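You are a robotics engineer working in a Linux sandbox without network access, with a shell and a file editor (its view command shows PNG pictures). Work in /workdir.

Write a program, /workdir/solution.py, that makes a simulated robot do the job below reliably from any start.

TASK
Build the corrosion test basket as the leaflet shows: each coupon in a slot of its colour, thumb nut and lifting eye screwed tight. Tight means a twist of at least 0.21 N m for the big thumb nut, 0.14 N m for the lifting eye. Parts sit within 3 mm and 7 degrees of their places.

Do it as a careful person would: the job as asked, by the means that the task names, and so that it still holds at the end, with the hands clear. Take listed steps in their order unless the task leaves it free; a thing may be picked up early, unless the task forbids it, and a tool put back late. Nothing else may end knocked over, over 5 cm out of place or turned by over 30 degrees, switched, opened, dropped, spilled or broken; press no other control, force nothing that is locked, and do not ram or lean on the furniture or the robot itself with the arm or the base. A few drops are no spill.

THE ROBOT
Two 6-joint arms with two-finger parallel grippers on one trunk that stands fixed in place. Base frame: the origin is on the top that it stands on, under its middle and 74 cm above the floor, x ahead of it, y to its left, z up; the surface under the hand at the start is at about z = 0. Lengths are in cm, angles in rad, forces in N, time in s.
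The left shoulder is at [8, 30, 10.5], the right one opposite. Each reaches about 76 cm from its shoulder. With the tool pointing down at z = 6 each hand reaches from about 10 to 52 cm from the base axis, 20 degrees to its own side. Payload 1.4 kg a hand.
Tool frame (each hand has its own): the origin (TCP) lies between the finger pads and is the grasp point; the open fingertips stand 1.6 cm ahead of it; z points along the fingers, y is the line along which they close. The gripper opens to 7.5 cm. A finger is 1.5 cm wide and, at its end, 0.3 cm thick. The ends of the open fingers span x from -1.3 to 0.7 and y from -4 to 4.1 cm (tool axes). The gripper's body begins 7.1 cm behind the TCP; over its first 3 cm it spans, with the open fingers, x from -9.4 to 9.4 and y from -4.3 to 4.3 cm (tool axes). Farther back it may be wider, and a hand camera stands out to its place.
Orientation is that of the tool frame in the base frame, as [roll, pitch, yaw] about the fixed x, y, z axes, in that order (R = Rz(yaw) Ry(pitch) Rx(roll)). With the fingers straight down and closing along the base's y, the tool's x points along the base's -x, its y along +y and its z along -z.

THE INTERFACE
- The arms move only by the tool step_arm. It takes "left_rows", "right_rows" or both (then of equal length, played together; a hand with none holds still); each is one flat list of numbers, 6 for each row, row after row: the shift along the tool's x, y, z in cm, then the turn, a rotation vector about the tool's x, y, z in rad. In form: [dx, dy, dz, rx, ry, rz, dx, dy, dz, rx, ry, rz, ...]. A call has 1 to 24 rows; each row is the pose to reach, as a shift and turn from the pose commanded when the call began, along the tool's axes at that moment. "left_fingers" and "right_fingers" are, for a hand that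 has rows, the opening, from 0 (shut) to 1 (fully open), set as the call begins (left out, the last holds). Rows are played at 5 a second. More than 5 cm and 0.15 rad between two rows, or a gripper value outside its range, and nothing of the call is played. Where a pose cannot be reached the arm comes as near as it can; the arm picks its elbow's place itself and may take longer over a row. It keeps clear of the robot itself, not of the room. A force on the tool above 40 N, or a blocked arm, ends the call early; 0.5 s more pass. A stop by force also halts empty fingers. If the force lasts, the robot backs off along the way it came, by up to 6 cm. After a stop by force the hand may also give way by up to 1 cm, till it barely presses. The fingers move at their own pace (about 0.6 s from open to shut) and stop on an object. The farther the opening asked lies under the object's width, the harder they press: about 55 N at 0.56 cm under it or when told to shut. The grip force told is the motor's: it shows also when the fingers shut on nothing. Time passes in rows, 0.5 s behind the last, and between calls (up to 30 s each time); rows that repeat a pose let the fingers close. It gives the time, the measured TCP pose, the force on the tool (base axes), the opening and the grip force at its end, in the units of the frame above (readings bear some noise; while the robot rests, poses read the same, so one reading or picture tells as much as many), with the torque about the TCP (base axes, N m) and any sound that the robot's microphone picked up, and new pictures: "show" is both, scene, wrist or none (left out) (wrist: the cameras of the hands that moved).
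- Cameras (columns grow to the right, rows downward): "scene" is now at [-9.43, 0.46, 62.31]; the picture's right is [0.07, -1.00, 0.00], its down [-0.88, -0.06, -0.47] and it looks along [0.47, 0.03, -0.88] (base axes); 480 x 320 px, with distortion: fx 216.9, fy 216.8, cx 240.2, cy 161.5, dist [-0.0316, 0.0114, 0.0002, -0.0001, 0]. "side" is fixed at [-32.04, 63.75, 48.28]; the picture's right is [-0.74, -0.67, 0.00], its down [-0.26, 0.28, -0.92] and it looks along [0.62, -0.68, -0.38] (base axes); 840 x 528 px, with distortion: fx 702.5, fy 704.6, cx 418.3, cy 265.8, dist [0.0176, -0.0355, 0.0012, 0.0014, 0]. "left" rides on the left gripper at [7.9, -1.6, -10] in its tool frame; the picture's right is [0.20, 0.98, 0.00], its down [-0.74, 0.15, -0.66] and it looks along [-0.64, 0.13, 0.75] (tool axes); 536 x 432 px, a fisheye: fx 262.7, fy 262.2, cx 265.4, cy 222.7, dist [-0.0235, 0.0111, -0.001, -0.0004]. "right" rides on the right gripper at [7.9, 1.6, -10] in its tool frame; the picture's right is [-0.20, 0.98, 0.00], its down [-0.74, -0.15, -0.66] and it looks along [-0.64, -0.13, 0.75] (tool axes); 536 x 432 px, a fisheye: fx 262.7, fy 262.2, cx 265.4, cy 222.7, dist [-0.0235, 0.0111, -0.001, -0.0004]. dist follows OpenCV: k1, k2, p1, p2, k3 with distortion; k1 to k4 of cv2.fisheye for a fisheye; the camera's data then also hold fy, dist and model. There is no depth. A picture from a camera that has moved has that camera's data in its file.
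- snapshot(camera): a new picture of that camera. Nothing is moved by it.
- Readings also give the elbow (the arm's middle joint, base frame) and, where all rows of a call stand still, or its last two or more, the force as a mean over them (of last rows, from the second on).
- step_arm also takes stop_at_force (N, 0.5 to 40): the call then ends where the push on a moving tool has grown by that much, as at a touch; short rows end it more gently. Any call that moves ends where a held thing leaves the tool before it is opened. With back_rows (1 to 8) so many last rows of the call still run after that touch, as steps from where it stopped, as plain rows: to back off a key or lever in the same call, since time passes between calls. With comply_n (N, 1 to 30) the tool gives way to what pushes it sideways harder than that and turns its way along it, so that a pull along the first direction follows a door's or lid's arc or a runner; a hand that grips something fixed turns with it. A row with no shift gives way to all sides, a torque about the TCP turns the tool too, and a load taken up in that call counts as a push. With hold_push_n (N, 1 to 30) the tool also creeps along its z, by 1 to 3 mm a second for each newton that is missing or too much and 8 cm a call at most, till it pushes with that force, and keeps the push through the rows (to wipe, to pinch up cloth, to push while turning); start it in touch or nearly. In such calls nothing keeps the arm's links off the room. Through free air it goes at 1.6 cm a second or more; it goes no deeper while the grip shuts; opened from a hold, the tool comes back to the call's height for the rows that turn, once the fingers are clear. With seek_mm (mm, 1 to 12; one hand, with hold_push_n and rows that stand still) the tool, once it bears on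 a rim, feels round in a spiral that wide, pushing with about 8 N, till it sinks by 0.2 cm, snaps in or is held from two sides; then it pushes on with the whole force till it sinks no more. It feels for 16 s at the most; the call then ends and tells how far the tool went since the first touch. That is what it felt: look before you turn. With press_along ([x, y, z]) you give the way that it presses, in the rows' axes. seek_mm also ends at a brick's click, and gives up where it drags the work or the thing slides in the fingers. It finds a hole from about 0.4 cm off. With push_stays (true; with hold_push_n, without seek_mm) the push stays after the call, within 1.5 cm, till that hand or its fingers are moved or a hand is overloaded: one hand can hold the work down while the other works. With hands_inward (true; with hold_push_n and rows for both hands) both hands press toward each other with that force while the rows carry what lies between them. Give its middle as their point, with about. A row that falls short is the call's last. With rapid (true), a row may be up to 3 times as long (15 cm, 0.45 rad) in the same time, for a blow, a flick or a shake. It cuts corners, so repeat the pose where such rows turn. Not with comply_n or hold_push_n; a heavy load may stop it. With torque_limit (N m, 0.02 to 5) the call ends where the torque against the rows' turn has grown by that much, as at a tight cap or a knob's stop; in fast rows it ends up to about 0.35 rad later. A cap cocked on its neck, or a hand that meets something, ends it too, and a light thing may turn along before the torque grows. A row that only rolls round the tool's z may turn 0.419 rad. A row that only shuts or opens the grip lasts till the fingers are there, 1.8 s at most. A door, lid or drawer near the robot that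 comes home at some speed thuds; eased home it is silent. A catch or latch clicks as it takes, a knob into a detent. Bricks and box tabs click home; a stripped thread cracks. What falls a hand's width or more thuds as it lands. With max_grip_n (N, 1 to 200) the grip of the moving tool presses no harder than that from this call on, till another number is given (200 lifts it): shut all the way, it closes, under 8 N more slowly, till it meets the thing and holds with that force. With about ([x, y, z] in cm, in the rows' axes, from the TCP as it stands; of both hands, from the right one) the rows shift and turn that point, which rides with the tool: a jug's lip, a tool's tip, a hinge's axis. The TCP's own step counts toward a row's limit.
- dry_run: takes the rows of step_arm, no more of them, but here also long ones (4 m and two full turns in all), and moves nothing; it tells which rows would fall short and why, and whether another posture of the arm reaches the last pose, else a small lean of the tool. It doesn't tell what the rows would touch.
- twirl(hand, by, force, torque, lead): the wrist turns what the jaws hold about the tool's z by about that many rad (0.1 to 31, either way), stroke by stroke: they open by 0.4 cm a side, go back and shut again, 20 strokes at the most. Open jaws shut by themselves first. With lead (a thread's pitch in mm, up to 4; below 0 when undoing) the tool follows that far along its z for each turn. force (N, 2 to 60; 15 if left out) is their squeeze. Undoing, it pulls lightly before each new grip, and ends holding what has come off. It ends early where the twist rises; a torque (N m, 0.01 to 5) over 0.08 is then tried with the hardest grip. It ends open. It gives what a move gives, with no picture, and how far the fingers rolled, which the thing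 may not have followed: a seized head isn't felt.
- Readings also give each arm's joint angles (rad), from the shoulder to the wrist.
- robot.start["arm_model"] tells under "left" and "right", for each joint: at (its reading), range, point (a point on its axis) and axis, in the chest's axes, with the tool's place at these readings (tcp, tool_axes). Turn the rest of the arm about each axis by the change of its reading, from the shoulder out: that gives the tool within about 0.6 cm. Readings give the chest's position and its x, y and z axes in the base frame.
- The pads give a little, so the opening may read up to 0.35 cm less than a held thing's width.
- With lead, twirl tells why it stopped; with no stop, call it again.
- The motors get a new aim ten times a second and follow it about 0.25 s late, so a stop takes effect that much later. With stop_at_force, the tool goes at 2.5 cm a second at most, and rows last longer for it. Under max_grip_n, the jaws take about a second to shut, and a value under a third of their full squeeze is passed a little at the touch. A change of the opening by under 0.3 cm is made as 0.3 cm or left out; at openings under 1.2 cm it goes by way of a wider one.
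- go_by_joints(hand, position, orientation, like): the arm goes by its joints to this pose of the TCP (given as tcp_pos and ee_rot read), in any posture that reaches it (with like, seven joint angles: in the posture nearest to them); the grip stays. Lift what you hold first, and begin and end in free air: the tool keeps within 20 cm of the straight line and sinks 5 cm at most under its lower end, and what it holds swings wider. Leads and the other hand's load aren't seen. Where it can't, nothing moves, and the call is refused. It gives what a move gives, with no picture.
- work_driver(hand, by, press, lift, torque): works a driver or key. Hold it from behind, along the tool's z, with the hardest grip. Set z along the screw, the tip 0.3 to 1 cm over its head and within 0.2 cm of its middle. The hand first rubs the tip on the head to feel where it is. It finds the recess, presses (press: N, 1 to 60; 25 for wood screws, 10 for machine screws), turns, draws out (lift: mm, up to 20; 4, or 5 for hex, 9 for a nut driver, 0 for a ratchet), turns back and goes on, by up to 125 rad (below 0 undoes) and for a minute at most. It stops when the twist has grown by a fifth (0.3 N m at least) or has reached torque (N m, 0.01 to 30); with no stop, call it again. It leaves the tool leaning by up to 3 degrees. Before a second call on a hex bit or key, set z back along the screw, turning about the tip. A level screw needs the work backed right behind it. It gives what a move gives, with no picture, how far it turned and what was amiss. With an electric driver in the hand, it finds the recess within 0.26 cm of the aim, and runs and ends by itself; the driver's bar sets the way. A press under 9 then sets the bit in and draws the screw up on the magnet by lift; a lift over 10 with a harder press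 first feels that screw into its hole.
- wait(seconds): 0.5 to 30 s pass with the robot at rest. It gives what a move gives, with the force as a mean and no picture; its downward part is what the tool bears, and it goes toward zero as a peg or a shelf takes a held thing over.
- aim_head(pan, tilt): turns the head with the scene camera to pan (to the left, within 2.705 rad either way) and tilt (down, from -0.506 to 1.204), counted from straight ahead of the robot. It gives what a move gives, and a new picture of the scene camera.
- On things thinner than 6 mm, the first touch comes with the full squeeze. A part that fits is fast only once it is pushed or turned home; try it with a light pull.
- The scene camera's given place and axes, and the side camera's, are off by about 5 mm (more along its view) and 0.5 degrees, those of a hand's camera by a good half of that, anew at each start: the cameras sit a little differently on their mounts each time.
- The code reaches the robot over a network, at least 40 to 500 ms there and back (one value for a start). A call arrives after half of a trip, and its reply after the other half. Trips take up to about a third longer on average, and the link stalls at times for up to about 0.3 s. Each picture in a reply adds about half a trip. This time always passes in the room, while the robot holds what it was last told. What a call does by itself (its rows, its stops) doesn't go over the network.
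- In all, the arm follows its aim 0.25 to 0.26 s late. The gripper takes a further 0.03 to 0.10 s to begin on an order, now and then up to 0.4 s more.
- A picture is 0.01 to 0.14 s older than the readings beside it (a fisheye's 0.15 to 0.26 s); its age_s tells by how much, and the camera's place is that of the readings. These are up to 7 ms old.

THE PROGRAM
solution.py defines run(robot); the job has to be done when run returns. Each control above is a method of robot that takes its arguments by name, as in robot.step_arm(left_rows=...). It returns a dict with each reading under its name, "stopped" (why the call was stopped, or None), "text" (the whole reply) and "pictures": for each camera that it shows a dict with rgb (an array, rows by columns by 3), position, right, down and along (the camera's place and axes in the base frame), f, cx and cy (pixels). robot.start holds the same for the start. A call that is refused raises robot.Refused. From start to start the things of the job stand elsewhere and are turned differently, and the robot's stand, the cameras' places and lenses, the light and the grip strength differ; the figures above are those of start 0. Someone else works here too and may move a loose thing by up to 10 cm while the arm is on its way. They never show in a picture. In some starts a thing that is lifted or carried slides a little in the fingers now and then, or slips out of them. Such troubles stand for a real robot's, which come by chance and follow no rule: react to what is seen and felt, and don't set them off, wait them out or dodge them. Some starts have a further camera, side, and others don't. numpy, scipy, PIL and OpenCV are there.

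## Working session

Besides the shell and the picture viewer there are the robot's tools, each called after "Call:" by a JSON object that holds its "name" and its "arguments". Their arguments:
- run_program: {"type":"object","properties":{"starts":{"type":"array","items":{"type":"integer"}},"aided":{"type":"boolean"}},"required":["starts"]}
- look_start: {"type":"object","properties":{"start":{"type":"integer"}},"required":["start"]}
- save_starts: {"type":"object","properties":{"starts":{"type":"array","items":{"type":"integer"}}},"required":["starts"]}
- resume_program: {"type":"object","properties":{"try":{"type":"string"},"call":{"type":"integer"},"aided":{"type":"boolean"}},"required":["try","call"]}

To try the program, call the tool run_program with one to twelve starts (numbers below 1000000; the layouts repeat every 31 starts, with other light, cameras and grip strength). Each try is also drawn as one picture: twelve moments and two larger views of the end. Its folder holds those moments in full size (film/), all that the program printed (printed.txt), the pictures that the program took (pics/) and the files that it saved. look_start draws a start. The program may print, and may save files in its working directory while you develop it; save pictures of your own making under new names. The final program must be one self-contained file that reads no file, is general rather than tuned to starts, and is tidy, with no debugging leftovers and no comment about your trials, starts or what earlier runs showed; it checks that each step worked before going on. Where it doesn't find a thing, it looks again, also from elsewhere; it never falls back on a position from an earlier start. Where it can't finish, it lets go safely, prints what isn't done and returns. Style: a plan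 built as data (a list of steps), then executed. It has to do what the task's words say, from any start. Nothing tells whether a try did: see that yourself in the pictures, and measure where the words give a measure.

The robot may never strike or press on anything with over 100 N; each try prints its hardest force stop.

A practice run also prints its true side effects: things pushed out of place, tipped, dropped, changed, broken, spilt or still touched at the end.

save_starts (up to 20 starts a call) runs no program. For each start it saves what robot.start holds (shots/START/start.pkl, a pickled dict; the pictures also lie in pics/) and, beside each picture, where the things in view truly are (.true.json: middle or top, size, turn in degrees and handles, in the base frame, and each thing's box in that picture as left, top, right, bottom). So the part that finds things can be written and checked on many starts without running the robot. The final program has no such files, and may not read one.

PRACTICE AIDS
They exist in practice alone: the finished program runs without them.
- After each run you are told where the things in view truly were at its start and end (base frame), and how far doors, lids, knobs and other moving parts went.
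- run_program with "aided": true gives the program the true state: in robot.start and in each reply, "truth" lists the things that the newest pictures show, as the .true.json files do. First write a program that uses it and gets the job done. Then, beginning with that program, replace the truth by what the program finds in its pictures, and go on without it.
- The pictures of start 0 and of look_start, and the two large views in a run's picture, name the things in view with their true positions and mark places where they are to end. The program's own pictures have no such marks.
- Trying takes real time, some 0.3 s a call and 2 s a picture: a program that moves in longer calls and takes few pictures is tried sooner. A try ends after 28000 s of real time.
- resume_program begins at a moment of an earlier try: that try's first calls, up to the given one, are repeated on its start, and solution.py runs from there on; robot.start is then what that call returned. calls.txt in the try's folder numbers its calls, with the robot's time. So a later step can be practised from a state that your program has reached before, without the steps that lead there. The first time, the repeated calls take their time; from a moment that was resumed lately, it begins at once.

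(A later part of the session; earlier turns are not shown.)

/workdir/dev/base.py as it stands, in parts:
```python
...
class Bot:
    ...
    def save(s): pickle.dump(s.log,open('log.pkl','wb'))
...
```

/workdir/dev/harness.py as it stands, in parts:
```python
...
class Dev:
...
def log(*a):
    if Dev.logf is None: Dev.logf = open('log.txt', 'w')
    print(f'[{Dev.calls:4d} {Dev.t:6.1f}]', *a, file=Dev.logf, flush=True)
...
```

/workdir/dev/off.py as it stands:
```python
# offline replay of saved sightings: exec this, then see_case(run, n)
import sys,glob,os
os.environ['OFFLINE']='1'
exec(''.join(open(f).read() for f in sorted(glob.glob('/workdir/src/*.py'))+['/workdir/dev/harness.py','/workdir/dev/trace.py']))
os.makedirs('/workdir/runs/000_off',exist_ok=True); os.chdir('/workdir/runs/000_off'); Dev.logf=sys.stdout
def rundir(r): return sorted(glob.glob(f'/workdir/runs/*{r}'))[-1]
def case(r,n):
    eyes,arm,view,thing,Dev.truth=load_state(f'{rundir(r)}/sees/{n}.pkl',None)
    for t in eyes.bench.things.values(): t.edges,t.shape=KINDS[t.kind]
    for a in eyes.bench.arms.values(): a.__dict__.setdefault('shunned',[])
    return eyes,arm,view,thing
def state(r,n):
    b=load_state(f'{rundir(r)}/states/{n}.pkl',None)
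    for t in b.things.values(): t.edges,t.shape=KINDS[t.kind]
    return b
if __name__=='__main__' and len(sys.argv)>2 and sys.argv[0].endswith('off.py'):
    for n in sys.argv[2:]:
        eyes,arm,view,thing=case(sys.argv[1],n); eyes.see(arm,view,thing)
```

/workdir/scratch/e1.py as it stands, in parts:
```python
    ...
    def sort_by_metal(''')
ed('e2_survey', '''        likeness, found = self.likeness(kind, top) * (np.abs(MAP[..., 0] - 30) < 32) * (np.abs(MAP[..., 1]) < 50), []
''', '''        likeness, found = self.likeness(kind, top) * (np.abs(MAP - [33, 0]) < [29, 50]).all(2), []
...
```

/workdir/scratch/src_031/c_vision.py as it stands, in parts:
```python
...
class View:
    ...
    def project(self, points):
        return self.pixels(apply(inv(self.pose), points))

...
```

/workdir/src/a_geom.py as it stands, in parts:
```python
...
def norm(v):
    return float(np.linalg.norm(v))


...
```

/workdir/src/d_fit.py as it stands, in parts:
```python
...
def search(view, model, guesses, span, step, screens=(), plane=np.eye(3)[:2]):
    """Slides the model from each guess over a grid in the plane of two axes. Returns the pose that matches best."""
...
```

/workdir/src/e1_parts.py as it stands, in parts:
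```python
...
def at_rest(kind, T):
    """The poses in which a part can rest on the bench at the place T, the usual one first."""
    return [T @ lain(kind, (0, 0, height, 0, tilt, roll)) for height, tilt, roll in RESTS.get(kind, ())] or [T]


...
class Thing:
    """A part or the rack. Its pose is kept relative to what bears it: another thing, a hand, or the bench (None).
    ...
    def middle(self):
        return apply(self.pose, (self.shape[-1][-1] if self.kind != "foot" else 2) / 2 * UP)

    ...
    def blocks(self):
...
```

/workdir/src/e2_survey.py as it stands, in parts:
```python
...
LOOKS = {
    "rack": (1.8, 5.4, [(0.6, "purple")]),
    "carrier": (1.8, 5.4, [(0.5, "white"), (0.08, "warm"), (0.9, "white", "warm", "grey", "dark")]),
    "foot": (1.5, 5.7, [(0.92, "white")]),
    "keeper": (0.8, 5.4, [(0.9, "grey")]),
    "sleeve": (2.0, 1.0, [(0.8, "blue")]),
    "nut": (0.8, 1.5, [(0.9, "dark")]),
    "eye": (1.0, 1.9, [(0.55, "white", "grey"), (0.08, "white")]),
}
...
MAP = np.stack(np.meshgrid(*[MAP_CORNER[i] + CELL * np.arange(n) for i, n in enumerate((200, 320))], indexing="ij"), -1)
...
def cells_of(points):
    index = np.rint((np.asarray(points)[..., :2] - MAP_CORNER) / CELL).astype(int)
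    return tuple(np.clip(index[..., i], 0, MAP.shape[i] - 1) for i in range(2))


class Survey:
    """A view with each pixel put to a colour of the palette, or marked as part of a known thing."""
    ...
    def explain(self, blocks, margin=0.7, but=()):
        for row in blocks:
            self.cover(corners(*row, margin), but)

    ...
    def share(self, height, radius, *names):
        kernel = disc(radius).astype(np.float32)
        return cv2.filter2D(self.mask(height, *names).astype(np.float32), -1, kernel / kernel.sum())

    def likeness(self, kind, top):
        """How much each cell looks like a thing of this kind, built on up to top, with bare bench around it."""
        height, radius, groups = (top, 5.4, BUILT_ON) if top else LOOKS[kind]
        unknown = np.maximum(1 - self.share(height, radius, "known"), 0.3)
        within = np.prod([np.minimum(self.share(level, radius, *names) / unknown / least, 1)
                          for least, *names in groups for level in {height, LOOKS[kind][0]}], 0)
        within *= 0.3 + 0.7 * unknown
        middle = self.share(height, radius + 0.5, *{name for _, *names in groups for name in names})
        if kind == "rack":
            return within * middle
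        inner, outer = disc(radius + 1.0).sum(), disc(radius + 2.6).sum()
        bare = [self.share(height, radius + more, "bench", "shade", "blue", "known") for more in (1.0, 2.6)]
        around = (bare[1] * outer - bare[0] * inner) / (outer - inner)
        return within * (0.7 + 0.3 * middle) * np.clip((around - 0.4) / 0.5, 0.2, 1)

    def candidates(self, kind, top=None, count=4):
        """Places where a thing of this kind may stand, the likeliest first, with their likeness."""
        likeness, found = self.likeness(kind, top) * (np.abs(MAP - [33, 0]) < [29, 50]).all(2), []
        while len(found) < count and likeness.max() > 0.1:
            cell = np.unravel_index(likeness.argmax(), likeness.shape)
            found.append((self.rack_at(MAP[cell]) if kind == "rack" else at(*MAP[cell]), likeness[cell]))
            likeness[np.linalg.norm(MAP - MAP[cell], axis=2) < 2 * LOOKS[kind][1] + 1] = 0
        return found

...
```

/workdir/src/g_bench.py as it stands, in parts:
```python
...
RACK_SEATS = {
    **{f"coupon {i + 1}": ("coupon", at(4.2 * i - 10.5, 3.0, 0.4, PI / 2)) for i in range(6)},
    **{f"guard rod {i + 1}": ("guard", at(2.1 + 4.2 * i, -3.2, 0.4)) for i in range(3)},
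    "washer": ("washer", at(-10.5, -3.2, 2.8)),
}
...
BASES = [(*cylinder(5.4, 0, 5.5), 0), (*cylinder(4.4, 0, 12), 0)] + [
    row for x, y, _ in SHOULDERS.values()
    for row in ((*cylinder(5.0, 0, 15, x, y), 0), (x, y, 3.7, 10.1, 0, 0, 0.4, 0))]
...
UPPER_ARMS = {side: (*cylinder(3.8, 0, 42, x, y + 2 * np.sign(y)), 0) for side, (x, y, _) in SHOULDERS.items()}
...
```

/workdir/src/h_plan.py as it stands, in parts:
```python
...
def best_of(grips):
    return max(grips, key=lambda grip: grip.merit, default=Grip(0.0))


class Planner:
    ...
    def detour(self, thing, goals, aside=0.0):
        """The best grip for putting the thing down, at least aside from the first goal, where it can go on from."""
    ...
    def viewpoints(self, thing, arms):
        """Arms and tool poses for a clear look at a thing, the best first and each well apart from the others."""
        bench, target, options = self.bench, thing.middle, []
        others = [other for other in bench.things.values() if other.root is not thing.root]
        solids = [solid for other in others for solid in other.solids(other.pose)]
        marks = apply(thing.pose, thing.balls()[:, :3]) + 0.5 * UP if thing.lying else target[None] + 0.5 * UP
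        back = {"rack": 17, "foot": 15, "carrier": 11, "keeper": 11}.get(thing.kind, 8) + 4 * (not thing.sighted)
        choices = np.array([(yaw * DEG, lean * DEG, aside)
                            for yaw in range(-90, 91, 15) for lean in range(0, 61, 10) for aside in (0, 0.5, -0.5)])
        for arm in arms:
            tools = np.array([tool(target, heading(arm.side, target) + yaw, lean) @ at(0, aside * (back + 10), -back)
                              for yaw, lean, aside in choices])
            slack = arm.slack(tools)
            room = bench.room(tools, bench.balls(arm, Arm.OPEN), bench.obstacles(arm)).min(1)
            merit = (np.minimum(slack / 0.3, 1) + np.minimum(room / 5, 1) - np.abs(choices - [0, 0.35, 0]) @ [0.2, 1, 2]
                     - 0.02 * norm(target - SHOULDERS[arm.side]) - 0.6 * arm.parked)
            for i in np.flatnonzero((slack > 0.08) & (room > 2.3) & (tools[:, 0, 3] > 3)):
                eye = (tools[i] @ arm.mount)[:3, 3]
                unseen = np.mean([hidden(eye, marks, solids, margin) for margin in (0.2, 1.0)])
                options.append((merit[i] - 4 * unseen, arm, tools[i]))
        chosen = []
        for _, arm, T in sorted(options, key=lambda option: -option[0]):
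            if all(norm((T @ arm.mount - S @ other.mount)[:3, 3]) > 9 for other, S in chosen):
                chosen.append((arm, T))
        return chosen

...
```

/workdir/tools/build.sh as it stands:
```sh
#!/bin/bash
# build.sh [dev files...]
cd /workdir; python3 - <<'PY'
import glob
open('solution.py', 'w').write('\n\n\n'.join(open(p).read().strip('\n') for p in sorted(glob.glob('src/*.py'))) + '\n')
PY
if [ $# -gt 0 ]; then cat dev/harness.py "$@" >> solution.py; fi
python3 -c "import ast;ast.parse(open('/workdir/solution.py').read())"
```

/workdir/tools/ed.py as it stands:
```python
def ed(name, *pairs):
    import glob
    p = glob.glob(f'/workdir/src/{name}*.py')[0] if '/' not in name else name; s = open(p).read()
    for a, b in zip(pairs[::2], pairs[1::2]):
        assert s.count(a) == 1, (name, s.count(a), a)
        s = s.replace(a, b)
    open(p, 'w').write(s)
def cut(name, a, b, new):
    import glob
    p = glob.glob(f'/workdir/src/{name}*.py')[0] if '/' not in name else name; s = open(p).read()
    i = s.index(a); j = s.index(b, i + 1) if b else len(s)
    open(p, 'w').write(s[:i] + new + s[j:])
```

```bash
cd /workdir && PYTHONPATH=tools python3 -c "
from ed import ed
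ed('h_plan', '''        return best_of([grip, self.detour(thing, goals)]) if grip.merit < 1.0 and thing.bearer is None else grip''', '''        return best_of([grip, self.detour(thing, goals)]) if grip.merit < 1.2 and thing.bearer is None else grip''')" && cat > dev/s1.py <<'EOF'
# first head survey on stored runs against the places found later
exec(open('/workdir/dev/off.py').read().split("if __name__")[0])
import re
Dev.logf=open(os.devnull,'w')
for d in sorted(glob.glob('/workdir/runs/0[23]*_start*')):
    if d.split('/')[-1]<'028' or not os.path.exists(d+'/log.txt'): continue
    m=re.search(r'STATE (\d+) 2 stand',open(d+'/log.txt',errors='ignore').read())
    if not m: continue
    try: b=state(d.split('/')[-1],m[1]); view=b.backdrop.view
    except Exception as e: print(d,e); continue
    out=d.split('/')[-1]
    for arms in (0,1):
        S=Survey(view); S.explain(BASES+(list(UPPER_ARMS.values()) if arms else [])); out+=' |'
        for n in LOOKS:
            c=S.candidates(n); t=b.things[n]
            if not c: out+=f' {n} none'; continue
            e=norm(c[0][0][:2,3]-t.middle[:2])
            if e>3 or c[0][1]<.5: out+=f' {n} off{e:.0f} l{c[0][1]:.2f}'
            th=Thing(n,n,at_rest(n,c[0][0])[0]); S.explain(th.blocks())
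            if n=='rack': S.explain([r for p,(k,seat) in RACK_SEATS.items() for r in Thing(p,k,seat,th).blocks()])
    if out.count(' ')>2: print(out,flush=True)
EOF
python3 dev/s1.py
```

```text
028_start1 | rack off3 l0.82 keeper off3 l0.95 sleeve off3 l0.91 | rack off3 l0.82 keeper off3 l0.95 sleeve off3 l0.91
028_start29 | nut off2 l0.44 | nut off2 l0.44
029_start71 | eye off57 l0.56 | eye off45 l0.45
029_start91 | nut off2 l0.34 | nut off2 l0.34
030_start102 | eye off40 l0.48 | eye off45 l0.60
030_start114 | nut off3 l0.86 | nut off3 l0.86
032_start119 | eye off62 l0.56 | eye off24 l0.55
```

```bash
cd /workdir && cat > scratch/q3.py <<'EOF'
exec(open('/workdir/dev/off.py').read().split("if __name__")[0])
import re
Dev.logf=open(os.devnull,'w')
cols=np.array([[60,90,160],[30,45,80],[255,255,255],[160,160,160],[20,20,20],[0,0,255],[160,0,160],[255,128,0],[0,255,0]],np.uint8)
rows=[]
for r in ('029_start71','030_start102','032_start119'):
    m=re.search(r'STATE (\d+) 2 stand',open(rundir(r)+'/log.txt',errors='ignore').read())
    b=state(r,m[1]); view=b.backdrop.view
    S=Survey(view); S.explain(BASES+list(UPPER_ARMS.values())+[x for t in b.things.values() if t.name!='eye' for x in t.blocks()])
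    c=S.candidates('eye'); t=b.things['eye']; print(r,t.middle,[(T[:2,3],round(l,2)) for T,l in c])
    row=[]
    for p in [t.middle]+[np.r_[T[:2,3],1] for T,l in c[:2]]:
        u,v=np.rint(view.project(p)).astype(int)
        print('   ',p,[round(float(S.share(1.0,1.9,*n)[cells_of(p)]),2) for n in (('white',),('grey',),('known',),('dark',))])
        for im in (view.rgb.astype(np.uint8),cols[S.colours]): row.append(cv2.resize(np.pad(im,((20,20),(20,20),(0,0)))[v:v+40,u:u+40],None,fx=5,fy=5,interpolation=0))
    while len(row)<6: row.append(row[0]*0)
    rows.append(np.hstack(row))
Image.fromarray(np.vstack(rows)).save('/workdir/scratch/a.png')
EOF
python3 scratch/q3.py
```

```text
029_start71 [ 0.11 -8.57  0.61] [(array([42.8,  6. ]), np.float64(0.46)), (array([42.8, -0.8]), np.float64(0.44)), (array([47.2, 49.2]), np.float64(0.44)), (array([30. , 49.6]), np.float64(0.42))]
    [ 0.11 -8.57  0.61] [0.32, 0.3, 0.0, 0.19]
    [42.8  6.   1. ] [0.42, 0.13, 0.01, 0.0]
    [42.8 -0.8  1. ] [0.43, 0.13, 0.0, 0.0]
030_start102 [ 0.7  -9.16  0.73] [(array([ 24., -48.]), np.float64(0.6)), (array([47.6, 49.6]), np.float64(0.46)), (array([30.8, 49.6]), np.float64(0.46)), (array([43.2,  5.6]), np.float64(0.44))]
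    [ 0.7  -9.16  0.73] [0.22, 0.22, 0.0, 0.09]
    [ 24. -48.   1.] [0.13, 0.46, 0.01, 0.01]
    [47.6 49.6  1. ] [0.26, 0.29, 0.0, 0.03]
032_start119 [ 23.14 -11.43   1.26] [(array([ 18.4, -34.8]), np.float64(0.55)), (array([19.6, 25.2]), np.float64(0.47)), (array([51.6,  6. ]), np.float64(0.44)), (array([30.4, 25.6]), np.float64(0.44))]
    [ 23.14 -11.43   1.26] [0.0, 0.71, 0.0, 0.03]
    [ 18.4 -34.8   1. ] [0.29, 0.25, 0.01, 0.0]
    [19.6 25.2  1. ] [0.12, 0.14, 0.51, 0.0]
```

View /workdir/scratch/a.png

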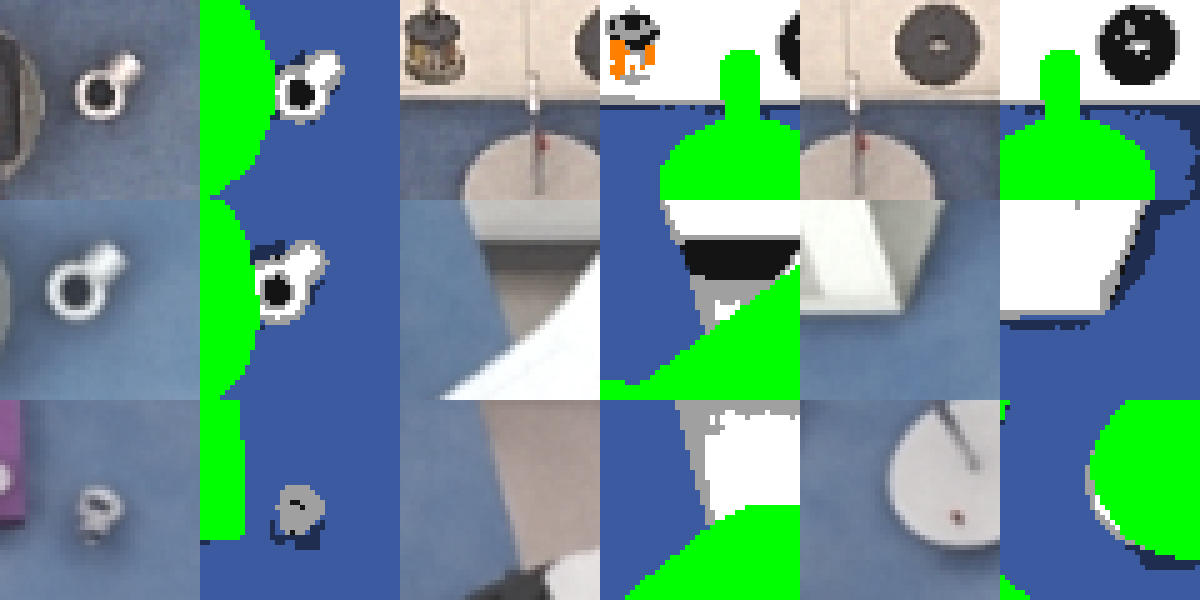

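```bash
cd /workdir && cat > scratch/e3.py <<'EOF'
from ed import ed
ed('h_plan', ' & (tools[:, 0, 3] > 3)', '')
ed('e2_survey', '(np.abs(MAP - [33, 0]) < [29, 50]).all(2)', '(np.abs(MAP - [28, 0]) < [34, 50]).all(2)',
'''    "eye": (1.0, 1.9, [(0.55, "white", "grey"), (0.08, "white")]),''', '''    "eye": (1.0, 1.9, [(0.55, "white", "grey")]),''',
'''        bare = [self.share(height, radius + more, "bench", "shade", "blue", "known") for more in (1.0, 2.6)]
''', '''        bare = [self.share(height, radius + more, "bench", "shade", "blue")
                + 0.65 * self.share(height, radius + more, "known") for more in (1.0, 2.6)]
''')
EOF
PYTHONPATH=tools python3 scratch/e3.py; cat > dev/s1.py <<'EOF'
# first head survey on stored runs against the places found later
exec(open('/workdir/dev/off.py').read().split("if __name__")[0])
import re
Dev.logf=open(os.devnull,'w'); stats={n:[] for n in LOOKS}
for d in sorted(glob.glob('/workdir/runs/0[234]*_start*')):
    if d.split('/')[-1]<'028' or not os.path.exists(d+'/log.txt'): continue
    m=re.search(r'STATE (\d+) 2 stand',open(d+'/log.txt',errors='ignore').read())
    if not m: continue
    try: b=state(d.split('/')[-1],m[1]); view=b.backdrop.view
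    except Exception as e: print(d,e); continue
    out=d.split('/')[-1]
    S=Survey(view); S.explain(BASES+list(UPPER_ARMS.values()))
    for n in LOOKS:
        c=S.candidates(n); t=b.things[n]
        if not c: out+=f' {n} none'; continue
        true=max([l for T,l in c if norm(T[:2,3]-t.middle[:2])<4],default=0); false=max([l for T,l in c if norm(T[:2,3]-t.middle[:2])>=4],default=0)
        stats[n].append((true,false))
        if true<.55 or true-false<.2: out+=f' {n} true {true:.2f} false {false:.2f} {[T[:2,3] for T,l in c if l==false]}'
        th=Thing(n,n,at_rest(n,c[0][0])[0]); S.explain(th.blocks())
        if n=='rack': S.explain([r for p,(k,seat) in RACK_SEATS.items() for r in Thing(p,k,seat,th).blocks()])
    if ' ' in out: print(out,flush=True)
for n,s in stats.items(): s=np.array(s); print(n,len(s),'true min/med',s[:,0].min().round(2),np.median(s[:,0]).round(2),'false max',s[:,1].max().round(2))
EOF
python3 dev/s1.py
```

```text
028_start29 nut true 0.44 false 0.37 [array([27.2, 41.2])]
029_start66 eye true 0.93 false 0.80 [array([-0.4, 41.6])]
029_start74 eye true 0.86 false 0.74 [array([38., 28.])]
029_start91 nut true 0.34 false 0.30 [array([27.6, 41.6])]
032_start119 nut true 0.54 false 0.20 [array([61.2, 14.4])]
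rack 38 true min/med 0.76 0.8 false max 0.29
carrier 38 true min/med 0.71 1.0 false max 0.2
foot 38 true min/med 0.92 0.96 false max 0.24
keeper 38 true min/med 0.86 0.96 false max 0.42
sleeve 38 true min/med 0.76 0.93 false max 0.4
nut 38 true min/med 0.34 0.86 false max 0.37
eye 38 true min/med 0.76 0.88 false max 0.8
```

```bash
cd /workdir && tools/build.sh dev/trace.py dev/r1.py && awk 'length>120 {print FILENAME":"FNR": "length}' src/*.py
```

```text
(no output)
```

Call:
{"name": "run_program", "arguments": {"starts": [115,119,120,128,129,130,131,132,133,134,135,136], "aided": true}}

```text
start 115: the program ran to its end; ended at 1304 s after 641 calls; force stops 0; side effects: none; picture: runs/033_start115/film.png
truly, at the start (base frame, cm): basket foot middle [13.1, 11.7, 7.4], turned 86.0 degrees; slotted carrier middle [35.2, 18.5, 1.8], turned -91.0 degrees; keeper disc middle [17.7, 33.2, 1.2], turned 2.0 degrees; copper coupon middle [22.0, -6.8, 3.9], turned -90.0 degrees; brass coupon middle [38.8, -6.9, 3.9], turned -90.0 degrees; steel coupon middle [30.4, -6.8, 3.9], turned -90.0 degrees; copper coupon middle [34.6, -6.8, 3.9], turned -90.0 degrees; brass coupon middle [26.2, -6.8, 3.9], turned -90.0 degrees; steel coupon middle [43.0, -6.9, 3.9], turned -90.0 degrees; guard rod middle [34.6, -13.0, 4.5], turned -90.0 degrees; guard rod middle [38.8, -13.1, 4.5], turned -90.0 degrees; guard rod middle [43.0, -13.1, 4.5], turned -90.0 degrees; spacer sleeve middle [47.4, -19.1, 2.0], turned 16.0 degrees; thick washer middle [22.0, -13.0, 3.1], turned -90.0 degrees; big thumb nut middle [28.7, 8.0, 0.7], turned 79.0 degrees; lifting eye middle [49.2, -23.9, 0.8], turned 93.0 degrees
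truly, at the end (base frame, cm): basket foot middle [19.2, 8.8, 7.4], turned 69.0 degrees; slotted carrier middle [19.2, 8.8, 3.4], turned 69.0 degrees; keeper disc middle [19.2, 8.7, 10.4], turned 69.0 degrees; copper coupon middle [20.5, 12.1, 5.5], turned -112.0 degrees; brass coupon middle [21.5, 6.0, 5.5], turned -51.0 degrees; steel coupon middle [15.7, 8.2, 5.5], turned -171.0 degrees; copper coupon middle [17.9, 5.3, 5.5], turned -111.0 degrees; brass coupon middle [17.1, 11.6, 5.5], turned -51.0 degrees; steel coupon middle [22.8, 9.3, 5.5], turned -171.0 degrees; guard rod middle [15.0, 10.4, 6.1], turned -21.0 degrees; guard rod middle [19.9, 4.2, 6.1], turned 99.0 degrees; guard rod middle [22.8, 11.7, 6.1], turned -21.0 degrees; spacer sleeve middle [19.2, 8.8, 7.2], turned 55.0 degrees; thick washer middle [19.2, 8.8, 11.8], turned 144.0 degrees; big thumb nut middle [19.2, 8.8, 12.7], turned 166.0 degrees; lifting eye middle [19.2, 8.8, 16.0], turned 146.0 degrees
ALL IN PLACE
t 1303.2 calls 641

start 119: the program ran to its end; ended at 1234 s after 593 calls; force stops 0; side effects: none; picture: runs/033_start119/film.png
truly, at the start (base frame, cm): basket foot middle [22.5, 20.1, 7.4], turned -96.0 degrees; slotted carrier middle [27.7, 41.0, 1.8], turned 17.0 degrees; keeper disc middle [39.0, 25.3, 1.2], turned -110.0 degrees; copper coupon middle [24.3, 2.5, 3.9], turned -90.0 degrees; brass coupon middle [41.1, 2.5, 3.9], turned -90.0 degrees; steel coupon middle [32.7, 2.5, 3.9], turned -90.0 degrees; copper coupon middle [36.9, 2.5, 3.9], turned -90.0 degrees; brass coupon middle [28.5, 2.5, 3.9], turned -90.0 degrees; steel coupon middle [45.3, 2.5, 3.9], turned -90.0 degrees; guard rod middle [36.9, -3.7, 4.5], turned -90.0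 degrees; guard rod middle [41.1, -3.7, 4.5], turned -90.0 degrees; guard rod middle [45.3, -3.7, 4.5], turned -90.0 degrees; spacer sleeve middle [45.1, 9.2, 2.0], turned -73.0 degrees; thick washer middle [24.3, -3.7, 3.1], turned -90.0 degrees; big thumb nut middle [53.0, -6.1, 0.7], turned -137.0 degrees; lifting eye middle [22.8, -11.3, 0.8], turned 74.0 degrees
truly, at the end (base frame, cm): basket foot middle [23.9, 12.4, 7.4], turned -156.0 degrees; slotted carrier middle [23.9, 12.4, 3.4], turned -155.0 degrees; keeper disc middle [23.8, 12.4, 10.4], turned -35.0 degrees; copper coupon middle [20.6, 10.9, 5.5], turned -155.0 degrees; brass coupon middle [24.2, 16.0, 5.5], turned -95.0 degrees; steel coupon middle [26.8, 10.3, 5.5], turned -35.0 degrees; copper coupon middle [27.2, 13.9, 5.5], turned 25.0 degrees; brass coupon middle [23.6, 8.8, 5.5], turned -95.0 degrees; steel coupon middle [21.0, 14.4, 5.5], turned -36.0 degrees; guard rod middle [25.8, 8.3, 6.1], turned 70.0 degrees; guard rod middle [26.5, 16.2, 6.1], turned -20.0 degrees; guard rod middle [19.3, 12.9, 6.1], turned -50.0 degrees; spacer sleeve middle [23.9, 12.5, 7.2], turned -48.0 degrees; thick washer middle [23.9, 12.4, 11.8], turned 160.0 degrees; big thumb nut middle [23.9, 12.4, 12.7], turned 132.0 degrees; lifting eye middle [23.9, 12.4, 16.0], turned -154.0 degrees
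ALL IN PLACE
t 1233.6 calls 593

start 120: the program ran to its end; ended at 1162 s after 577 calls; force stops 0; side effects: none; picture: runs/033_start120/film.png
truly, at the start (base frame, cm): basket foot middle [23.0, 14.0, 7.4], turned 170.0 degrees; slotted carrier middle [22.0, 30.1, 1.8], turned -155.0 degrees; keeper disc middle [41.4, 31.0, 1.2], turned -35.0 degrees; copper coupon middle [14.1, -3.7, 3.9], turned -101.0 degrees; brass coupon middle [30.6, -6.9, 3.9], turned -101.0 degrees; steel coupon middle [22.3, -5.3, 3.9], turned -101.0 degrees; copper coupon middle [26.4, -6.1, 3.9], turned -101.0 degrees; brass coupon middle [18.2, -4.5, 3.9], turned -101.0 degrees; steel coupon middle [34.7, -7.7, 3.9], turned -101.0 degrees; guard rod middle [25.3, -12.2, 4.5], turned -101.0 degrees; guard rod middle [29.4, -13.0, 4.5], turned -101.0 degrees; guard rod middle [33.5, -13.8, 4.5], turned -101.0 degrees; spacer sleeve middle [38.7, 12.2, 2.0], turned 2.0 degrees; thick washer middle [12.9, -9.8, 3.1], turned -101.0 degrees; big thumb nut middle [39.8, 6.9, 0.7], turned 80.0 degrees; lifting eye middle [39.8, 18.2, 0.8], turned 38.0 degrees
truly, at the end (base frame, cm): basket foot middle [25.3, 9.4, 7.4], turned 127.0 degrees; slotted carrier middle [25.3, 9.5, 3.4], turned 126.0 degrees; keeper disc middle [25.4, 9.4, 10.4], turned -115.0 degrees; copper coupon middle [23.3, 12.4, 5.5], turned -54.0 degrees; brass coupon middle [29.0, 9.8, 5.5], turned 6.0 degrees; steel coupon middle [23.9, 6.2, 5.5], turned -114.0 degrees; copper coupon middle [27.5, 6.5, 5.5], turned -54.0 degrees; brass coupon middle [21.8, 9.1, 5.5], turned 6.0 degrees; steel coupon middle [26.9, 12.8, 5.5], turned -114.0 degrees; guard rod middle [21.6, 6.8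, 6.1], turned 156.0 degrees; guard rod middle [29.5, 7.6, 6.1], turned 50.0 degrees; guard rod middle [24.9, 14.0, 6.1], turned 51.0 degrees; spacer sleeve middle [25.3, 9.4, 7.2], turned -7.0 degrees; thick washer middle [25.4, 9.4, 11.8], turned -115.0 degrees; big thumb nut middle [25.3, 9.4, 12.7], turned 90.0 degrees; lifting eye middle [25.3, 9.4, 16.0], turned 80.0 degrees
ALL IN PLACE
t 1161.6 calls 577

start 128: the program ran to its end; ended at 1093 s after 580 calls; force stops 0; side effects: none; picture: runs/033_start128/film.png
truly, at the start (base frame, cm): basket foot middle [22.8, -2.5, 7.4], turned 101.0 degrees; slotted carrier middle [10.5, 14.7, 1.8], turned -101.0 degrees; keeper disc middle [35.5, 18.8, 1.2], turned -167.0 degrees; copper coupon middle [26.1, -18.5, 3.9], turned -93.0 degrees; brass coupon middle [42.9, -19.4, 3.9], turned -93.0 degrees; steel coupon middle [34.5, -19.0, 3.9], turned -93.0 degrees; copper coupon middle [38.7, -19.2, 3.9], turned -93.0 degrees; brass coupon middle [30.3, -18.7, 3.9], turned -93.0 degrees; steel coupon middle [47.1, -19.6, 3.9], turned -93.0 degrees; guard rod middle [38.3, -25.4, 4.5], turned -93.0 degrees; guard rod middle [42.5, -25.6, 4.5], turned -93.0 degrees; guard rod middle [46.7, -25.8, 4.5], turned -93.0 degrees; spacer sleeve middle [49.0, -31.1, 2.0], turned -115.0 degrees; thick washer middle [25.7, -24.7, 3.1], turned -93.0 degrees; big thumb nut middle [17.2, -24.9, 0.7], turned -39.0 degrees; lifting eye middle [43.1, -6.8, 0.8], turned 171.0 degrees
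truly, at the end (base frame, cm): basket foot middle [22.7, -2.4, 7.4], turned 97.0 degrees; slotted carrier middle [22.7, -2.4, 3.4], turned 96.0 degrees; keeper disc middle [22.7, -2.4, 10.4], turned 96.0 degrees; copper coupon middle [22.3, 1.2, 5.5], turned -84.0 degrees; brass coupon middle [26.0, -3.8, 5.5], turned 156.0 degrees; steel coupon middle [19.8, -4.5, 5.5], turned -144.0 degrees; copper coupon middle [23.2, -5.9, 5.5], turned -84.0 degrees; brass coupon middle [19.4, -0.9, 5.5], turned -23.0 degrees; steel coupon middle [25.6, -0.2, 5.5], turned 36.0 degrees; guard rod middle [18.2, -2.9, 6.1], turned 7.0 degrees; guard rod middle [25.4, -6.1, 6.1], turned 97.0 degrees; guard rod middle [24.6, 1.9, 6.1], turned -100.0 degrees; spacer sleeve middle [22.7, -2.4, 7.2], turned -64.0 degrees; thick washer middle [22.8, -2.4, 11.8], turned 6.0 degrees; big thumb nut middle [22.7, -2.4, 12.7], turned 118.0 degrees; lifting eye middle [22.7, -2.4, 16.0], turned -20.0 degrees
ALL IN PLACE
t 1092.5 calls 580

start 129: the program ran to its end; ended at 2369 s after 1166 calls; force stops 0; side effects: none; picture: runs/033_start129/film.png
truly, at the start (base frame, cm): basket foot middle [22.0, 9.7, 7.4], turned 177.0 degrees; slotted carrier middle [23.8, 29.4, 1.8], turned 120.0 degrees; keeper disc middle [43.3, 32.2, 1.2], turned -77.0 degrees; copper coupon middle [27.7, -8.2, 3.9], turned -90.0 degrees; brass coupon middle [44.5, -8.1, 3.9], turned -90.0 degrees; steel coupon middle [36.1, -8.2, 3.9], turned -90.0 degrees; copper coupon middle [40.3, -8.2, 3.9], turned -90.0 degrees; brass coupon middle [31.9, -8.2, 3.9], turned -90.0 degrees; steel coupon middle [48.7, -8.1, 3.9], turned -90.0 degrees; guard rod middle [40.3, -14.4, 4.5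], turned -90.0 degrees; guard rod middle [44.5, -14.3, 4.5], turned -90.0 degrees; guard rod middle [48.7, -14.3, 4.5], turned -90.0 degrees; spacer sleeve middle [16.9, -7.2, 2.0], turned -116.0 degrees; thick washer middle [27.7, -14.4, 3.1], turned -90.0 degrees; big thumb nut middle [36.3, 11.4, 0.7], turned 60.0 degrees; lifting eye middle [18.8, -12.8, 0.8], turned -1.0 degrees
truly, at the end (base frame, cm): basket foot middle [24.1, 6.8, 7.4], turned -109.0 degrees; slotted carrier middle [24.1, 6.8, 3.4], turned -109.0 degrees; keeper disc middle [24.2, 6.8, 10.4], turned -109.0 degrees; copper coupon middle [23.0, 3.4, 5.5], turned -109.0 degrees; brass coupon middle [21.8, 9.5, 5.5], turned 131.0 degrees; steel coupon middle [27.7, 7.5, 5.5], turned -169.0 degrees; copper coupon middle [25.3, 10.2, 5.5], turned -109.0 degrees; brass coupon middle [26.5, 4.1, 5.5], turned 131.0 degrees; steel coupon middle [20.7, 5.9, 5.5], turned -169.0 degrees; guard rod middle [28.5, 5.3, 6.1], turned -169.0 degrees; guard rod middle [23.3, 11.3, 6.1], turned -79.0 degrees; guard rod middle [20.6, 3.8, 6.1], turned -124.0 degrees; spacer sleeve middle [24.2, 6.8, 7.2], turned -91.0 degrees; thick washer middle [24.2, 6.8, 11.8], turned 161.0 degrees; big thumb nut middle [24.1, 6.8, 12.7], turned -73.0 degrees; lifting eye middle [24.1, 6.8, 16.0], turned 127.0 degrees
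brass coupon at [-1.8  -3.05  2.  ] tilt 180
t 2368.9 calls 1166

start 130: the program ran to its end; ended at 554 s after 242 calls; force stops 0; side effects: none; picture: runs/033_start130/film.png
truly, at the start (base frame, cm): basket foot middle [11.6, 11.1, 7.4], turned -179.0 degrees; slotted carrier middle [22.5, 27.3, 1.8], turned -85.0 degrees; keeper disc middle [39.5, 24.0, 1.2], turned 73.0 degrees; copper coupon middle [24.3, -6.3, 3.9], turned -93.0 degrees; brass coupon middle [41.1, -7.0, 3.9], turned -93.0 degrees; steel coupon middle [32.7, -6.7, 3.9], turned -93.0 degrees; copper coupon middle [36.9, -6.8, 3.9], turned -93.0 degrees; brass coupon middle [28.5, -6.5, 3.9], turned -93.0 degrees; steel coupon middle [45.3, -7.2, 3.9], turned -93.0 degrees; guard rod middle [36.6, -13.0, 4.5], turned -93.0 degrees; guard rod middle [40.8, -13.2, 4.5], turned -93.0 degrees; guard rod middle [45.0, -13.4, 4.5], turned -93.0 degrees; spacer sleeve middle [21.5, 0.3, 2.0], turned 26.0 degrees; thick washer middle [24.0, -12.5, 3.1], turned -93.0 degrees; big thumb nut middle [44.6, 12.0, 0.7], turned -178.0 degrees; lifting eye middle [44.7, -24.2, 0.8], turned -5.0 degrees
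truly, at the end (base frame, cm): basket foot middle [21.1, 9.3, 7.4], turned 63.0 degrees; slotted carrier middle [21.1, 9.3, 3.4], turned 62.0 degrees; keeper disc middle [39.5, 24.0, 1.2], turned 73.0 degrees; copper coupon middle [22.8, 12.5, 5.5], turned 62.0 degrees; brass coupon middle [41.1, -7.0, 3.9], turned -93.0 degrees; steel coupon middle [32.7, -6.7, 3.9], turned -93.0 degrees; copper coupon middle [36.9, -6.8, 3.9], turned -93.0 degrees; brass coupon middle [9.8, 17.7, 0.2], turned 104.0 degrees; steel coupon middle [45.3, -7.2, 3.9], turned -93.0 degrees; guard rod middle [36.6, -13.0, 4.5], turned -93.0 degrees; guard rod middle [40.8, -13.2, 4.5], turned -93.0 degrees; guard rod middle [45.0, -13.4, 4.5], turned -93.0 degrees; spacer sleeve middle [21.1, 9.2, 7.2], turned 88.0 degrees; thick washer middle [24.0, -12.5, 3.1], turned -93.0 degrees; big thumb nut middle [44.6, 12.0, 0.7], turned -178.0 degrees; lifting eye middle [44.7, -24.2, 0.8], turned -5.0 degrees
FAIL fit coupon 2 Trouble('the left arm was stopped: out of reach')
t 553.7 calls 242

start 131: the program ran to its end; ended at 1395 s after 709 calls; force stops 0; side effects: none; picture: runs/033_start131/film.png
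truly, at the start (base frame, cm): basket foot middle [25.0, 2.0, 7.4], turned 177.0 degrees; slotted carrier middle [18.4, 19.9, 1.8], turned 110.0 degrees; keeper disc middle [39.5, 11.8, 1.2], turned 5.0 degrees; copper coupon middle [24.5, -10.5, 3.9], turned -89.0 degrees; brass coupon middle [41.3, -10.2, 3.9], turned -89.0 degrees; steel coupon middle [32.9, -10.4, 3.9], turned -89.0 degrees; copper coupon middle [37.1, -10.3, 3.9], turned -89.0 degrees; brass coupon middle [28.7, -10.4, 3.9], turned -89.0 degrees; steel coupon middle [45.5, -10.2, 3.9], turned -89.0 degrees; guard rod middle [37.2, -16.5, 4.5], turned -89.0 degrees; guard rod middle [41.4, -16.4, 4.5], turned -89.0 degrees; guard rod middle [45.6, -16.4, 4.5], turned -89.0 degrees; spacer sleeve middle [18.9, -10.4, 2.0], turned 125.0 degrees; thick washer middle [24.6, -16.7, 3.1], turned -89.0 degrees; big thumb nut middle [36.6, 0.9, 0.7], turned 57.0 degrees; lifting eye middle [29.4, 13.2, 0.8], turned -167.0 degrees
truly, at the end (base frame, cm): basket foot middle [17.8, 5.0, 7.4], turned 98.0 degrees; slotted carrier middle [17.9, 5.0, 3.4], turned 98.0 degrees; keeper disc middle [17.9, 5.0, 10.4], turned -142.0 degrees; copper coupon middle [17.4, 8.6, 5.5], turned -82.0 degrees; brass coupon middle [21.2, 3.7, 5.5], turned 158.0 degrees; steel coupon middle [15.0, 3.0, 5.5], turned -142.0 degrees; copper coupon middle [18.3, 1.5, 5.5], turned -82.0 degrees; brass coupon middle [14.5, 6.4, 5.5], turned -22.0 degrees; steel coupon middle [20.8, 7.1, 5.5], turned -142.0 degrees; guard rod middle [13.3, 4.4, 6.1], turned 8.0 degrees; guard rod middle [20.7, 1.4, 6.1], turned 97.0 degrees; guard rod middle [19.6, 9.3, 6.1], turned 8.0 degrees; spacer sleeve middle [17.8, 5.0, 7.2],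 turned -108.0 degrees; thick washer middle [17.8, 5.0, 11.8], turned -89.0 degrees; big thumb nut middle [17.8, 5.0, 12.7], turned 123.0 degrees; lifting eye middle [17.8, 5.0, 16.0], turned -5.0 degrees
ALL IN PLACE
t 1394.8 calls 709

start 132: the program ran to its end; ended at 1324 s after 599 calls; force stops 0; side effects: none; picture: runs/033_start132/film.png
truly, at the start (base frame, cm): basket foot middle [25.6, 16.1, 7.4], turned -91.0 degrees; slotted carrier middle [25.1, 32.1, 1.8], turned 70.0 degrees; keeper disc middle [41.4, 5.4, 1.2], turned 77.0 degrees; copper coupon middle [15.8, -7.3, 3.9], turned -114.0 degrees; brass coupon middle [31.1, -14.1, 3.9], turned -114.0 degrees; steel coupon middle [23.5, -10.7, 3.9], turned -114.0 degrees; copper coupon middle [27.3, -12.4, 3.9], turned -114.0 degrees; brass coupon middle [19.6, -9.0, 3.9], turned -114.0 degrees; steel coupon middle [35.0, -15.8, 3.9], turned -114.0 degrees; guard rod middle [24.8, -18.1, 4.5], turned -114.0 degrees; guard rod middle [28.6, -19.8, 4.5], turned -114.0 degrees; guard rod middle [32.5, -21.5, 4.5], turned -114.0 degrees; spacer sleeve middle [27.6, 0.3, 2.0], turned -85.0 degrees; thick washer middle [13.3, -13.0, 3.1], turned -114.0 degrees; big thumb nut middle [39.1, 28.3, 0.7], turned 166.0 degrees; lifting eye middle [16.5, 5.4, 0.8], turned -70.0 degrees
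truly, at the end (base frame, cm): basket foot middle [33.0, 16.8, 7.4], turned -51.0 degrees; slotted carrier middle [33.1, 16.8, 3.4], turned -51.0 degrees; keeper disc middle [33.1, 16.8, 10.4], turned -50.0 degrees; copper coupon middle [35.4, 14.0, 5.5], turned -51.0 degrees; brass coupon middle [29.5, 16.4, 5.5], turned 9.0 degrees; steel coupon middle [34.2, 20.2, 5.5], turned 69.0 degrees; copper coupon middle [30.9, 19.5, 5.5], turned -51.0 degrees; brass coupon middle [36.7, 17.5, 5.5], turned 9.0 degrees; steel coupon middle [31.8, 13.4, 5.5], turned -111.0 degrees; guard rod middle [36.7, 19.6, 6.1], turned -96.0 degrees; guard rod middle [28.8, 18.4, 6.1], turned -81.0 degrees; guard rod middle [33.8, 12.3, 6.1], turned -126.0 degrees; spacer sleeve middle [33.1, 16.8, 7.2], turned 90.0 degrees; thick washer middle [33.1, 16.7, 11.8], turned -141.0 degrees; big thumb nut middle [33.0, 16.8, 12.7], turned 149.0 degrees; lifting eye middle [33.0, 16.8, 16.0], turned 26.0 degrees
ALL IN PLACE
t 1322.8 calls 599

start 133: the program ran to its end; ended at 1363 s after 670 calls; force stops 0; side effects: none; picture: runs/033_start133/film.png
truly, at the start (base frame, cm): basket foot middle [33.9, 2.0, 7.4], turned 85.0 degrees; slotted carrier middle [14.5, 13.7, 1.8], turned -170.0 degrees; keeper disc middle [34.6, 20.6, 1.2], turned -94.0 degrees; copper coupon middle [18.8, -12.5, 3.9], turned -90.0 degrees; brass coupon middle [35.6, -12.6, 3.9], turned -90.0 degrees; steel coupon middle [27.2, -12.6, 3.9], turned -90.0 degrees; copper coupon middle [31.4, -12.6, 3.9], turned -90.0 degrees; brass coupon middle [23.0, -12.5, 3.9], turned -90.0 degrees; steel coupon middle [39.8, -12.7, 3.9], turned -90.0 degrees; guard rod middle [31.3,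 -18.8, 4.5], turned -90.0 degrees; guard rod middle [35.5, -18.8, 4.5], turned -90.0 degrees; guard rod middle [39.7, -18.9, 4.5], turned -90.0 degrees; spacer sleeve middle [44.1, -25.9, 2.0], turned -62.0 degrees; thick washer middle [18.7, -18.7, 3.1], turned -90.0 degrees; big thumb nut middle [28.6, -29.1, 0.7], turned 87.0 degrees; lifting eye middle [1.4, -9.4, 0.8], turned -137.0 degrees
truly, at the end (base frame, cm): basket foot middle [26.8, 3.1, 7.4], turned -164.0 degrees; slotted carrier middle [26.9, 3.1, 3.4], turned -163.0 degrees; keeper disc middle [26.9, 3.0, 10.4], turned -163.0 degrees; copper coupon middle [23.5, 2.0, 5.5], turned -163.0 degrees; brass coupon middle [27.8, 6.5, 5.5], turned -104.0 degrees; steel coupon middle [29.6, 0.6, 5.5], turned 136.0 degrees; copper coupon middle [30.4, 4.1, 5.5], turned -163.0 degrees; brass coupon middle [26.1, -0.5, 5.5], turned -103.0 degrees; steel coupon middle [24.3, 5.5, 5.5], turned -43.0 degrees; guard rod middle [28.2, -1.3, 6.1], turned 107.0 degrees; guard rod middle [30.1, 6.4, 6.1], turned -163.0 degrees; guard rod middle [22.4, 4.2, 6.1], turned 121.0 degrees; spacer sleeve middle [26.9, 3.1, 7.2], turned -152.0 degrees; thick washer middle [26.9, 3.0, 11.8], turned -164.0 degrees; big thumb nut middle [26.8, 3.1, 12.7], turned -15.0 degrees; lifting eye middle [26.8, 3.1, 16.0], turned 118.0 degrees
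ALL IN PLACE
t 1362.6 calls 670

start 134: the program ran to its end; ended at 1134 s after 586 calls; force stops 0; side effects: none; picture: runs/033_start134/film.png
truly, at the start (base frame, cm): basket foot middle [28.6, 21.0, 7.4], turned -97.0 degrees; slotted carrier middle [24.8, 38.2, 1.8], turned 125.0 degrees; keeper disc middle [43.7, 25.1, 1.2], turned -6.0 degrees; copper coupon middle [21.0, 3.7, 3.9], turned -108.0 degrees; brass coupon middle [37.0, -1.6, 3.9], turned -108.0 degrees; steel coupon middle [29.0, 1.0, 3.9], turned -108.0 degrees; copper coupon middle [33.0, -0.3, 3.9], turned -108.0 degrees; brass coupon middle [25.0, 2.3, 3.9], turned -108.0 degrees; steel coupon middle [40.9, -3.0, 3.9], turned -108.0 degrees; guard rod middle [31.0, -6.2, 4.5], turned -108.0 degrees; guard rod middle [35.0, -7.5, 4.5], turned -108.0 degrees; guard rod middle [39.0, -8.9, 4.5], turned -108.0 degrees; spacer sleeve middle [15.1, 15.3, 2.0], turned -111.0 degrees; thick washer middle [19.1, -2.2, 3.1], turned -108.0 degrees; big thumb nut middle [15.0, 11.7, 0.7], turned -177.0 degrees; lifting eye middle [50.9, -13.3, 0.8], turned 15.0 degrees
truly, at the end (base frame, cm): basket foot middle [28.9, 21.2, 7.4], turned -102.0 degrees; slotted carrier middle [29.0, 21.2, 3.4], turned -101.0 degrees; keeper disc middle [29.0, 21.1, 10.4], turned 19.0 degrees; copper coupon middle [28.3, 17.6, 5.5], turned -101.0 degrees; brass coupon middle [26.3, 23.5, 5.5], turned -41.0 degrees; steel coupon middle [32.4, 22.4, 5.5], turned 19.0 degrees; copper coupon middle [29.7, 24.7, 5.5], turned 79.0 degrees; brass coupon middle [31.7, 18.8, 5.5], turned -41.0 degrees; steel coupon middle [25.6, 20.0, 5.5], turned 19.0 degrees; guard rod middle [33.5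, 20.3, 6.1], turned -116.0 degrees; guard rod middle [27.5, 25.6, 6.1], turned 169.0 degrees; guard rod middle [26.0, 17.7, 6.1], turned -101.0 degrees; spacer sleeve middle [29.0, 21.2, 7.2], turned -109.0 degrees; thick washer middle [29.0, 21.1, 11.8], turned 169.0 degrees; big thumb nut middle [28.9, 21.2, 12.7], turned 82.0 degrees; lifting eye middle [28.9, 21.2, 16.0], turned 109.0 degrees
ALL IN PLACE
t 1133.3 calls 586

start 135: the program ran to its end; ended at 5649 s after 2196 calls; force stops 0; side effects: none; picture: runs/033_start135/film.png
truly, at the start (base frame, cm): basket foot middle [36.6, 0.0, 7.4], turned 110.0 degrees; slotted carrier middle [18.5, 9.8, 1.8], turned 75.0 degrees; keeper disc middle [40.7, 25.2, 1.2], turned -149.0 degrees; copper coupon middle [26.4, -13.8, 3.9], turned -93.0 degrees; brass coupon middle [43.2, -14.6, 3.9], turned -93.0 degrees; steel coupon middle [34.8, -14.2, 3.9], turned -93.0 degrees; copper coupon middle [39.0, -14.4, 3.9], turned -93.0 degrees; brass coupon middle [30.6, -14.0, 3.9], turned -93.0 degrees; steel coupon middle [47.4, -14.8, 3.9], turned -93.0 degrees; guard rod middle [38.7, -20.6, 4.5], turned -93.0 degrees; guard rod middle [42.9, -20.8, 4.5], turned -93.0 degrees; guard rod middle [47.1, -21.0, 4.5], turned -93.0 degrees; spacer sleeve middle [14.2, -10.5, 2.0], turned 99.0 degrees; thick washer middle [26.1, -20.0, 3.1], turned -93.0 degrees; big thumb nut middle [21.1, -7.9, 0.7], turned 2.0 degrees; lifting eye middle [13.5, -21.5, 0.8], turned 97.0 degrees
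truly, at the end (base frame, cm): basket foot middle [27.3, 0.0, 7.4], turned 110.0 degrees; slotted carrier middle [27.4, 0.0, 3.4], turned 110.0 degrees; keeper disc middle [40.7, 25.2, 1.2], turned -149.0 degrees; copper coupon middle [19.5, 66.1, 0.2], turned 158.0 degrees; brass coupon middle [40.4, -13.9, 3.9], turned -86.0 degrees; steel coupon middle [32.4, -14.0, 3.9], turned -89.0 degrees; copper coupon middle [35.8, -13.9, 3.9], turned -89.0 degrees; brass coupon middle [21.6, 4.1, 3.5], turned -74.0 degrees; steel coupon middle [44.2, -13.8, 3.9], turned -89.0 degrees; guard rod middle [36.4, -20.1, 4.5], turned -89.0 degrees; guard rod middle [40.5, -20.0, 4.5], turned -89.0 degrees; guard rod middle [44.4, -19.7, 4.5], turned -90.0 degrees; spacer sleeve middle [27.4, 0.0, 7.2], turned 49.0 degrees; thick washer middle [23.9, -20.3, 3.1], turned -90.0 degrees; big thumb nut middle [21.1, -7.9, 0.7], turned 2.0 degrees; lifting eye middle [13.5, -21.5, 0.8], turned 97.0 degrees
FAIL fit coupon 1 Trouble('no grip suits the coupon 1')
t 5648.6 calls 2196

start 136: the program ran to its end; ended at 1206 s after 613 calls; force stops 0; side effects: none; picture: runs/033_start136/film.png
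truly, at the start (base frame, cm): basket foot middle [22.6, -7.3, 7.4], turned -151.0 degrees; slotted carrier middle [13.2, 12.5, 1.8], turned 73.0 degrees; keeper disc middle [37.4, 9.8, 1.2], turned -154.0 degrees; copper coupon middle [24.3, -27.5, 3.9], turned -90.0 degrees; brass coupon middle [41.1, -27.5, 3.9], turned -90.0 degrees; steel coupon middle [32.7, -27.5, 3.9], turned -90.0 degrees; copper coupon middle [36.9, -27.5, 3.9], turned -90.0 degrees; brass coupon middle [28.5, -27.5, 3.9], turned -90.0 degrees; steel coupon middle [45.3, -27.5, 3.9], turned -90.0 degrees; guard rod middle [36.9, -33.7, 4.5], turned -90.0 degrees; guard rod middle [41.1, -33.7, 4.5], turned -90.0 degrees; guard rod middle [45.3, -33.7, 4.5], turned -90.0 degrees; spacer sleeve middle [32.0, -38.3, 2.0], turned 25.0 degrees; thick washer middle [24.3, -33.7, 3.1], turned -90.0 degrees; big thumb nut middle [34.6, -4.1, 0.7], turned -4.0 degrees; lifting eye middle [9.8, -13.7, 0.8], turned -70.0 degrees
truly, at the end (base frame, cm): basket foot middle [22.4, -7.3, 7.4], turned -154.0 degrees; slotted carrier middle [22.5, -7.3, 3.4], turned -154.0 degrees; keeper disc middle [22.5, -7.3, 10.4], turned -154.0 degrees; copper coupon middle [19.3, -8.9, 5.5], turned -154.0 degrees; brass coupon middle [22.7, -3.7, 5.5], turned -94.0 degrees; steel coupon middle [25.5, -9.3, 5.5], turned 146.0 degrees; copper coupon middle [25.7, -5.7, 5.5], turned -154.0 degrees; brass coupon middle [22.3, -10.9, 5.5], turned -94.0 degrees; steel coupon middle [19.5, -5.3, 5.5], turned 146.0 degrees; guard rod middle [24.5, -11.4, 6.1], turned 116.0 degrees; guard rod middle [25.0, -3.5, 6.1], turned -124.0 degrees; guard rod middle [17.9, -7.0, 6.1], turned 26.0 degrees; spacer sleeve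 middle [22.5, -7.3, 7.2], turned 37.0 degrees; thick washer middle [22.5, -7.2, 11.8], turned -168.0 degrees; big thumb nut middle [22.4, -7.3, 12.7], turned 15.0 degrees; lifting eye middle [22.4, -7.3, 16.0], turned -15.0 degrees
ALL IN PLACE
t 1205.7 calls 613
```

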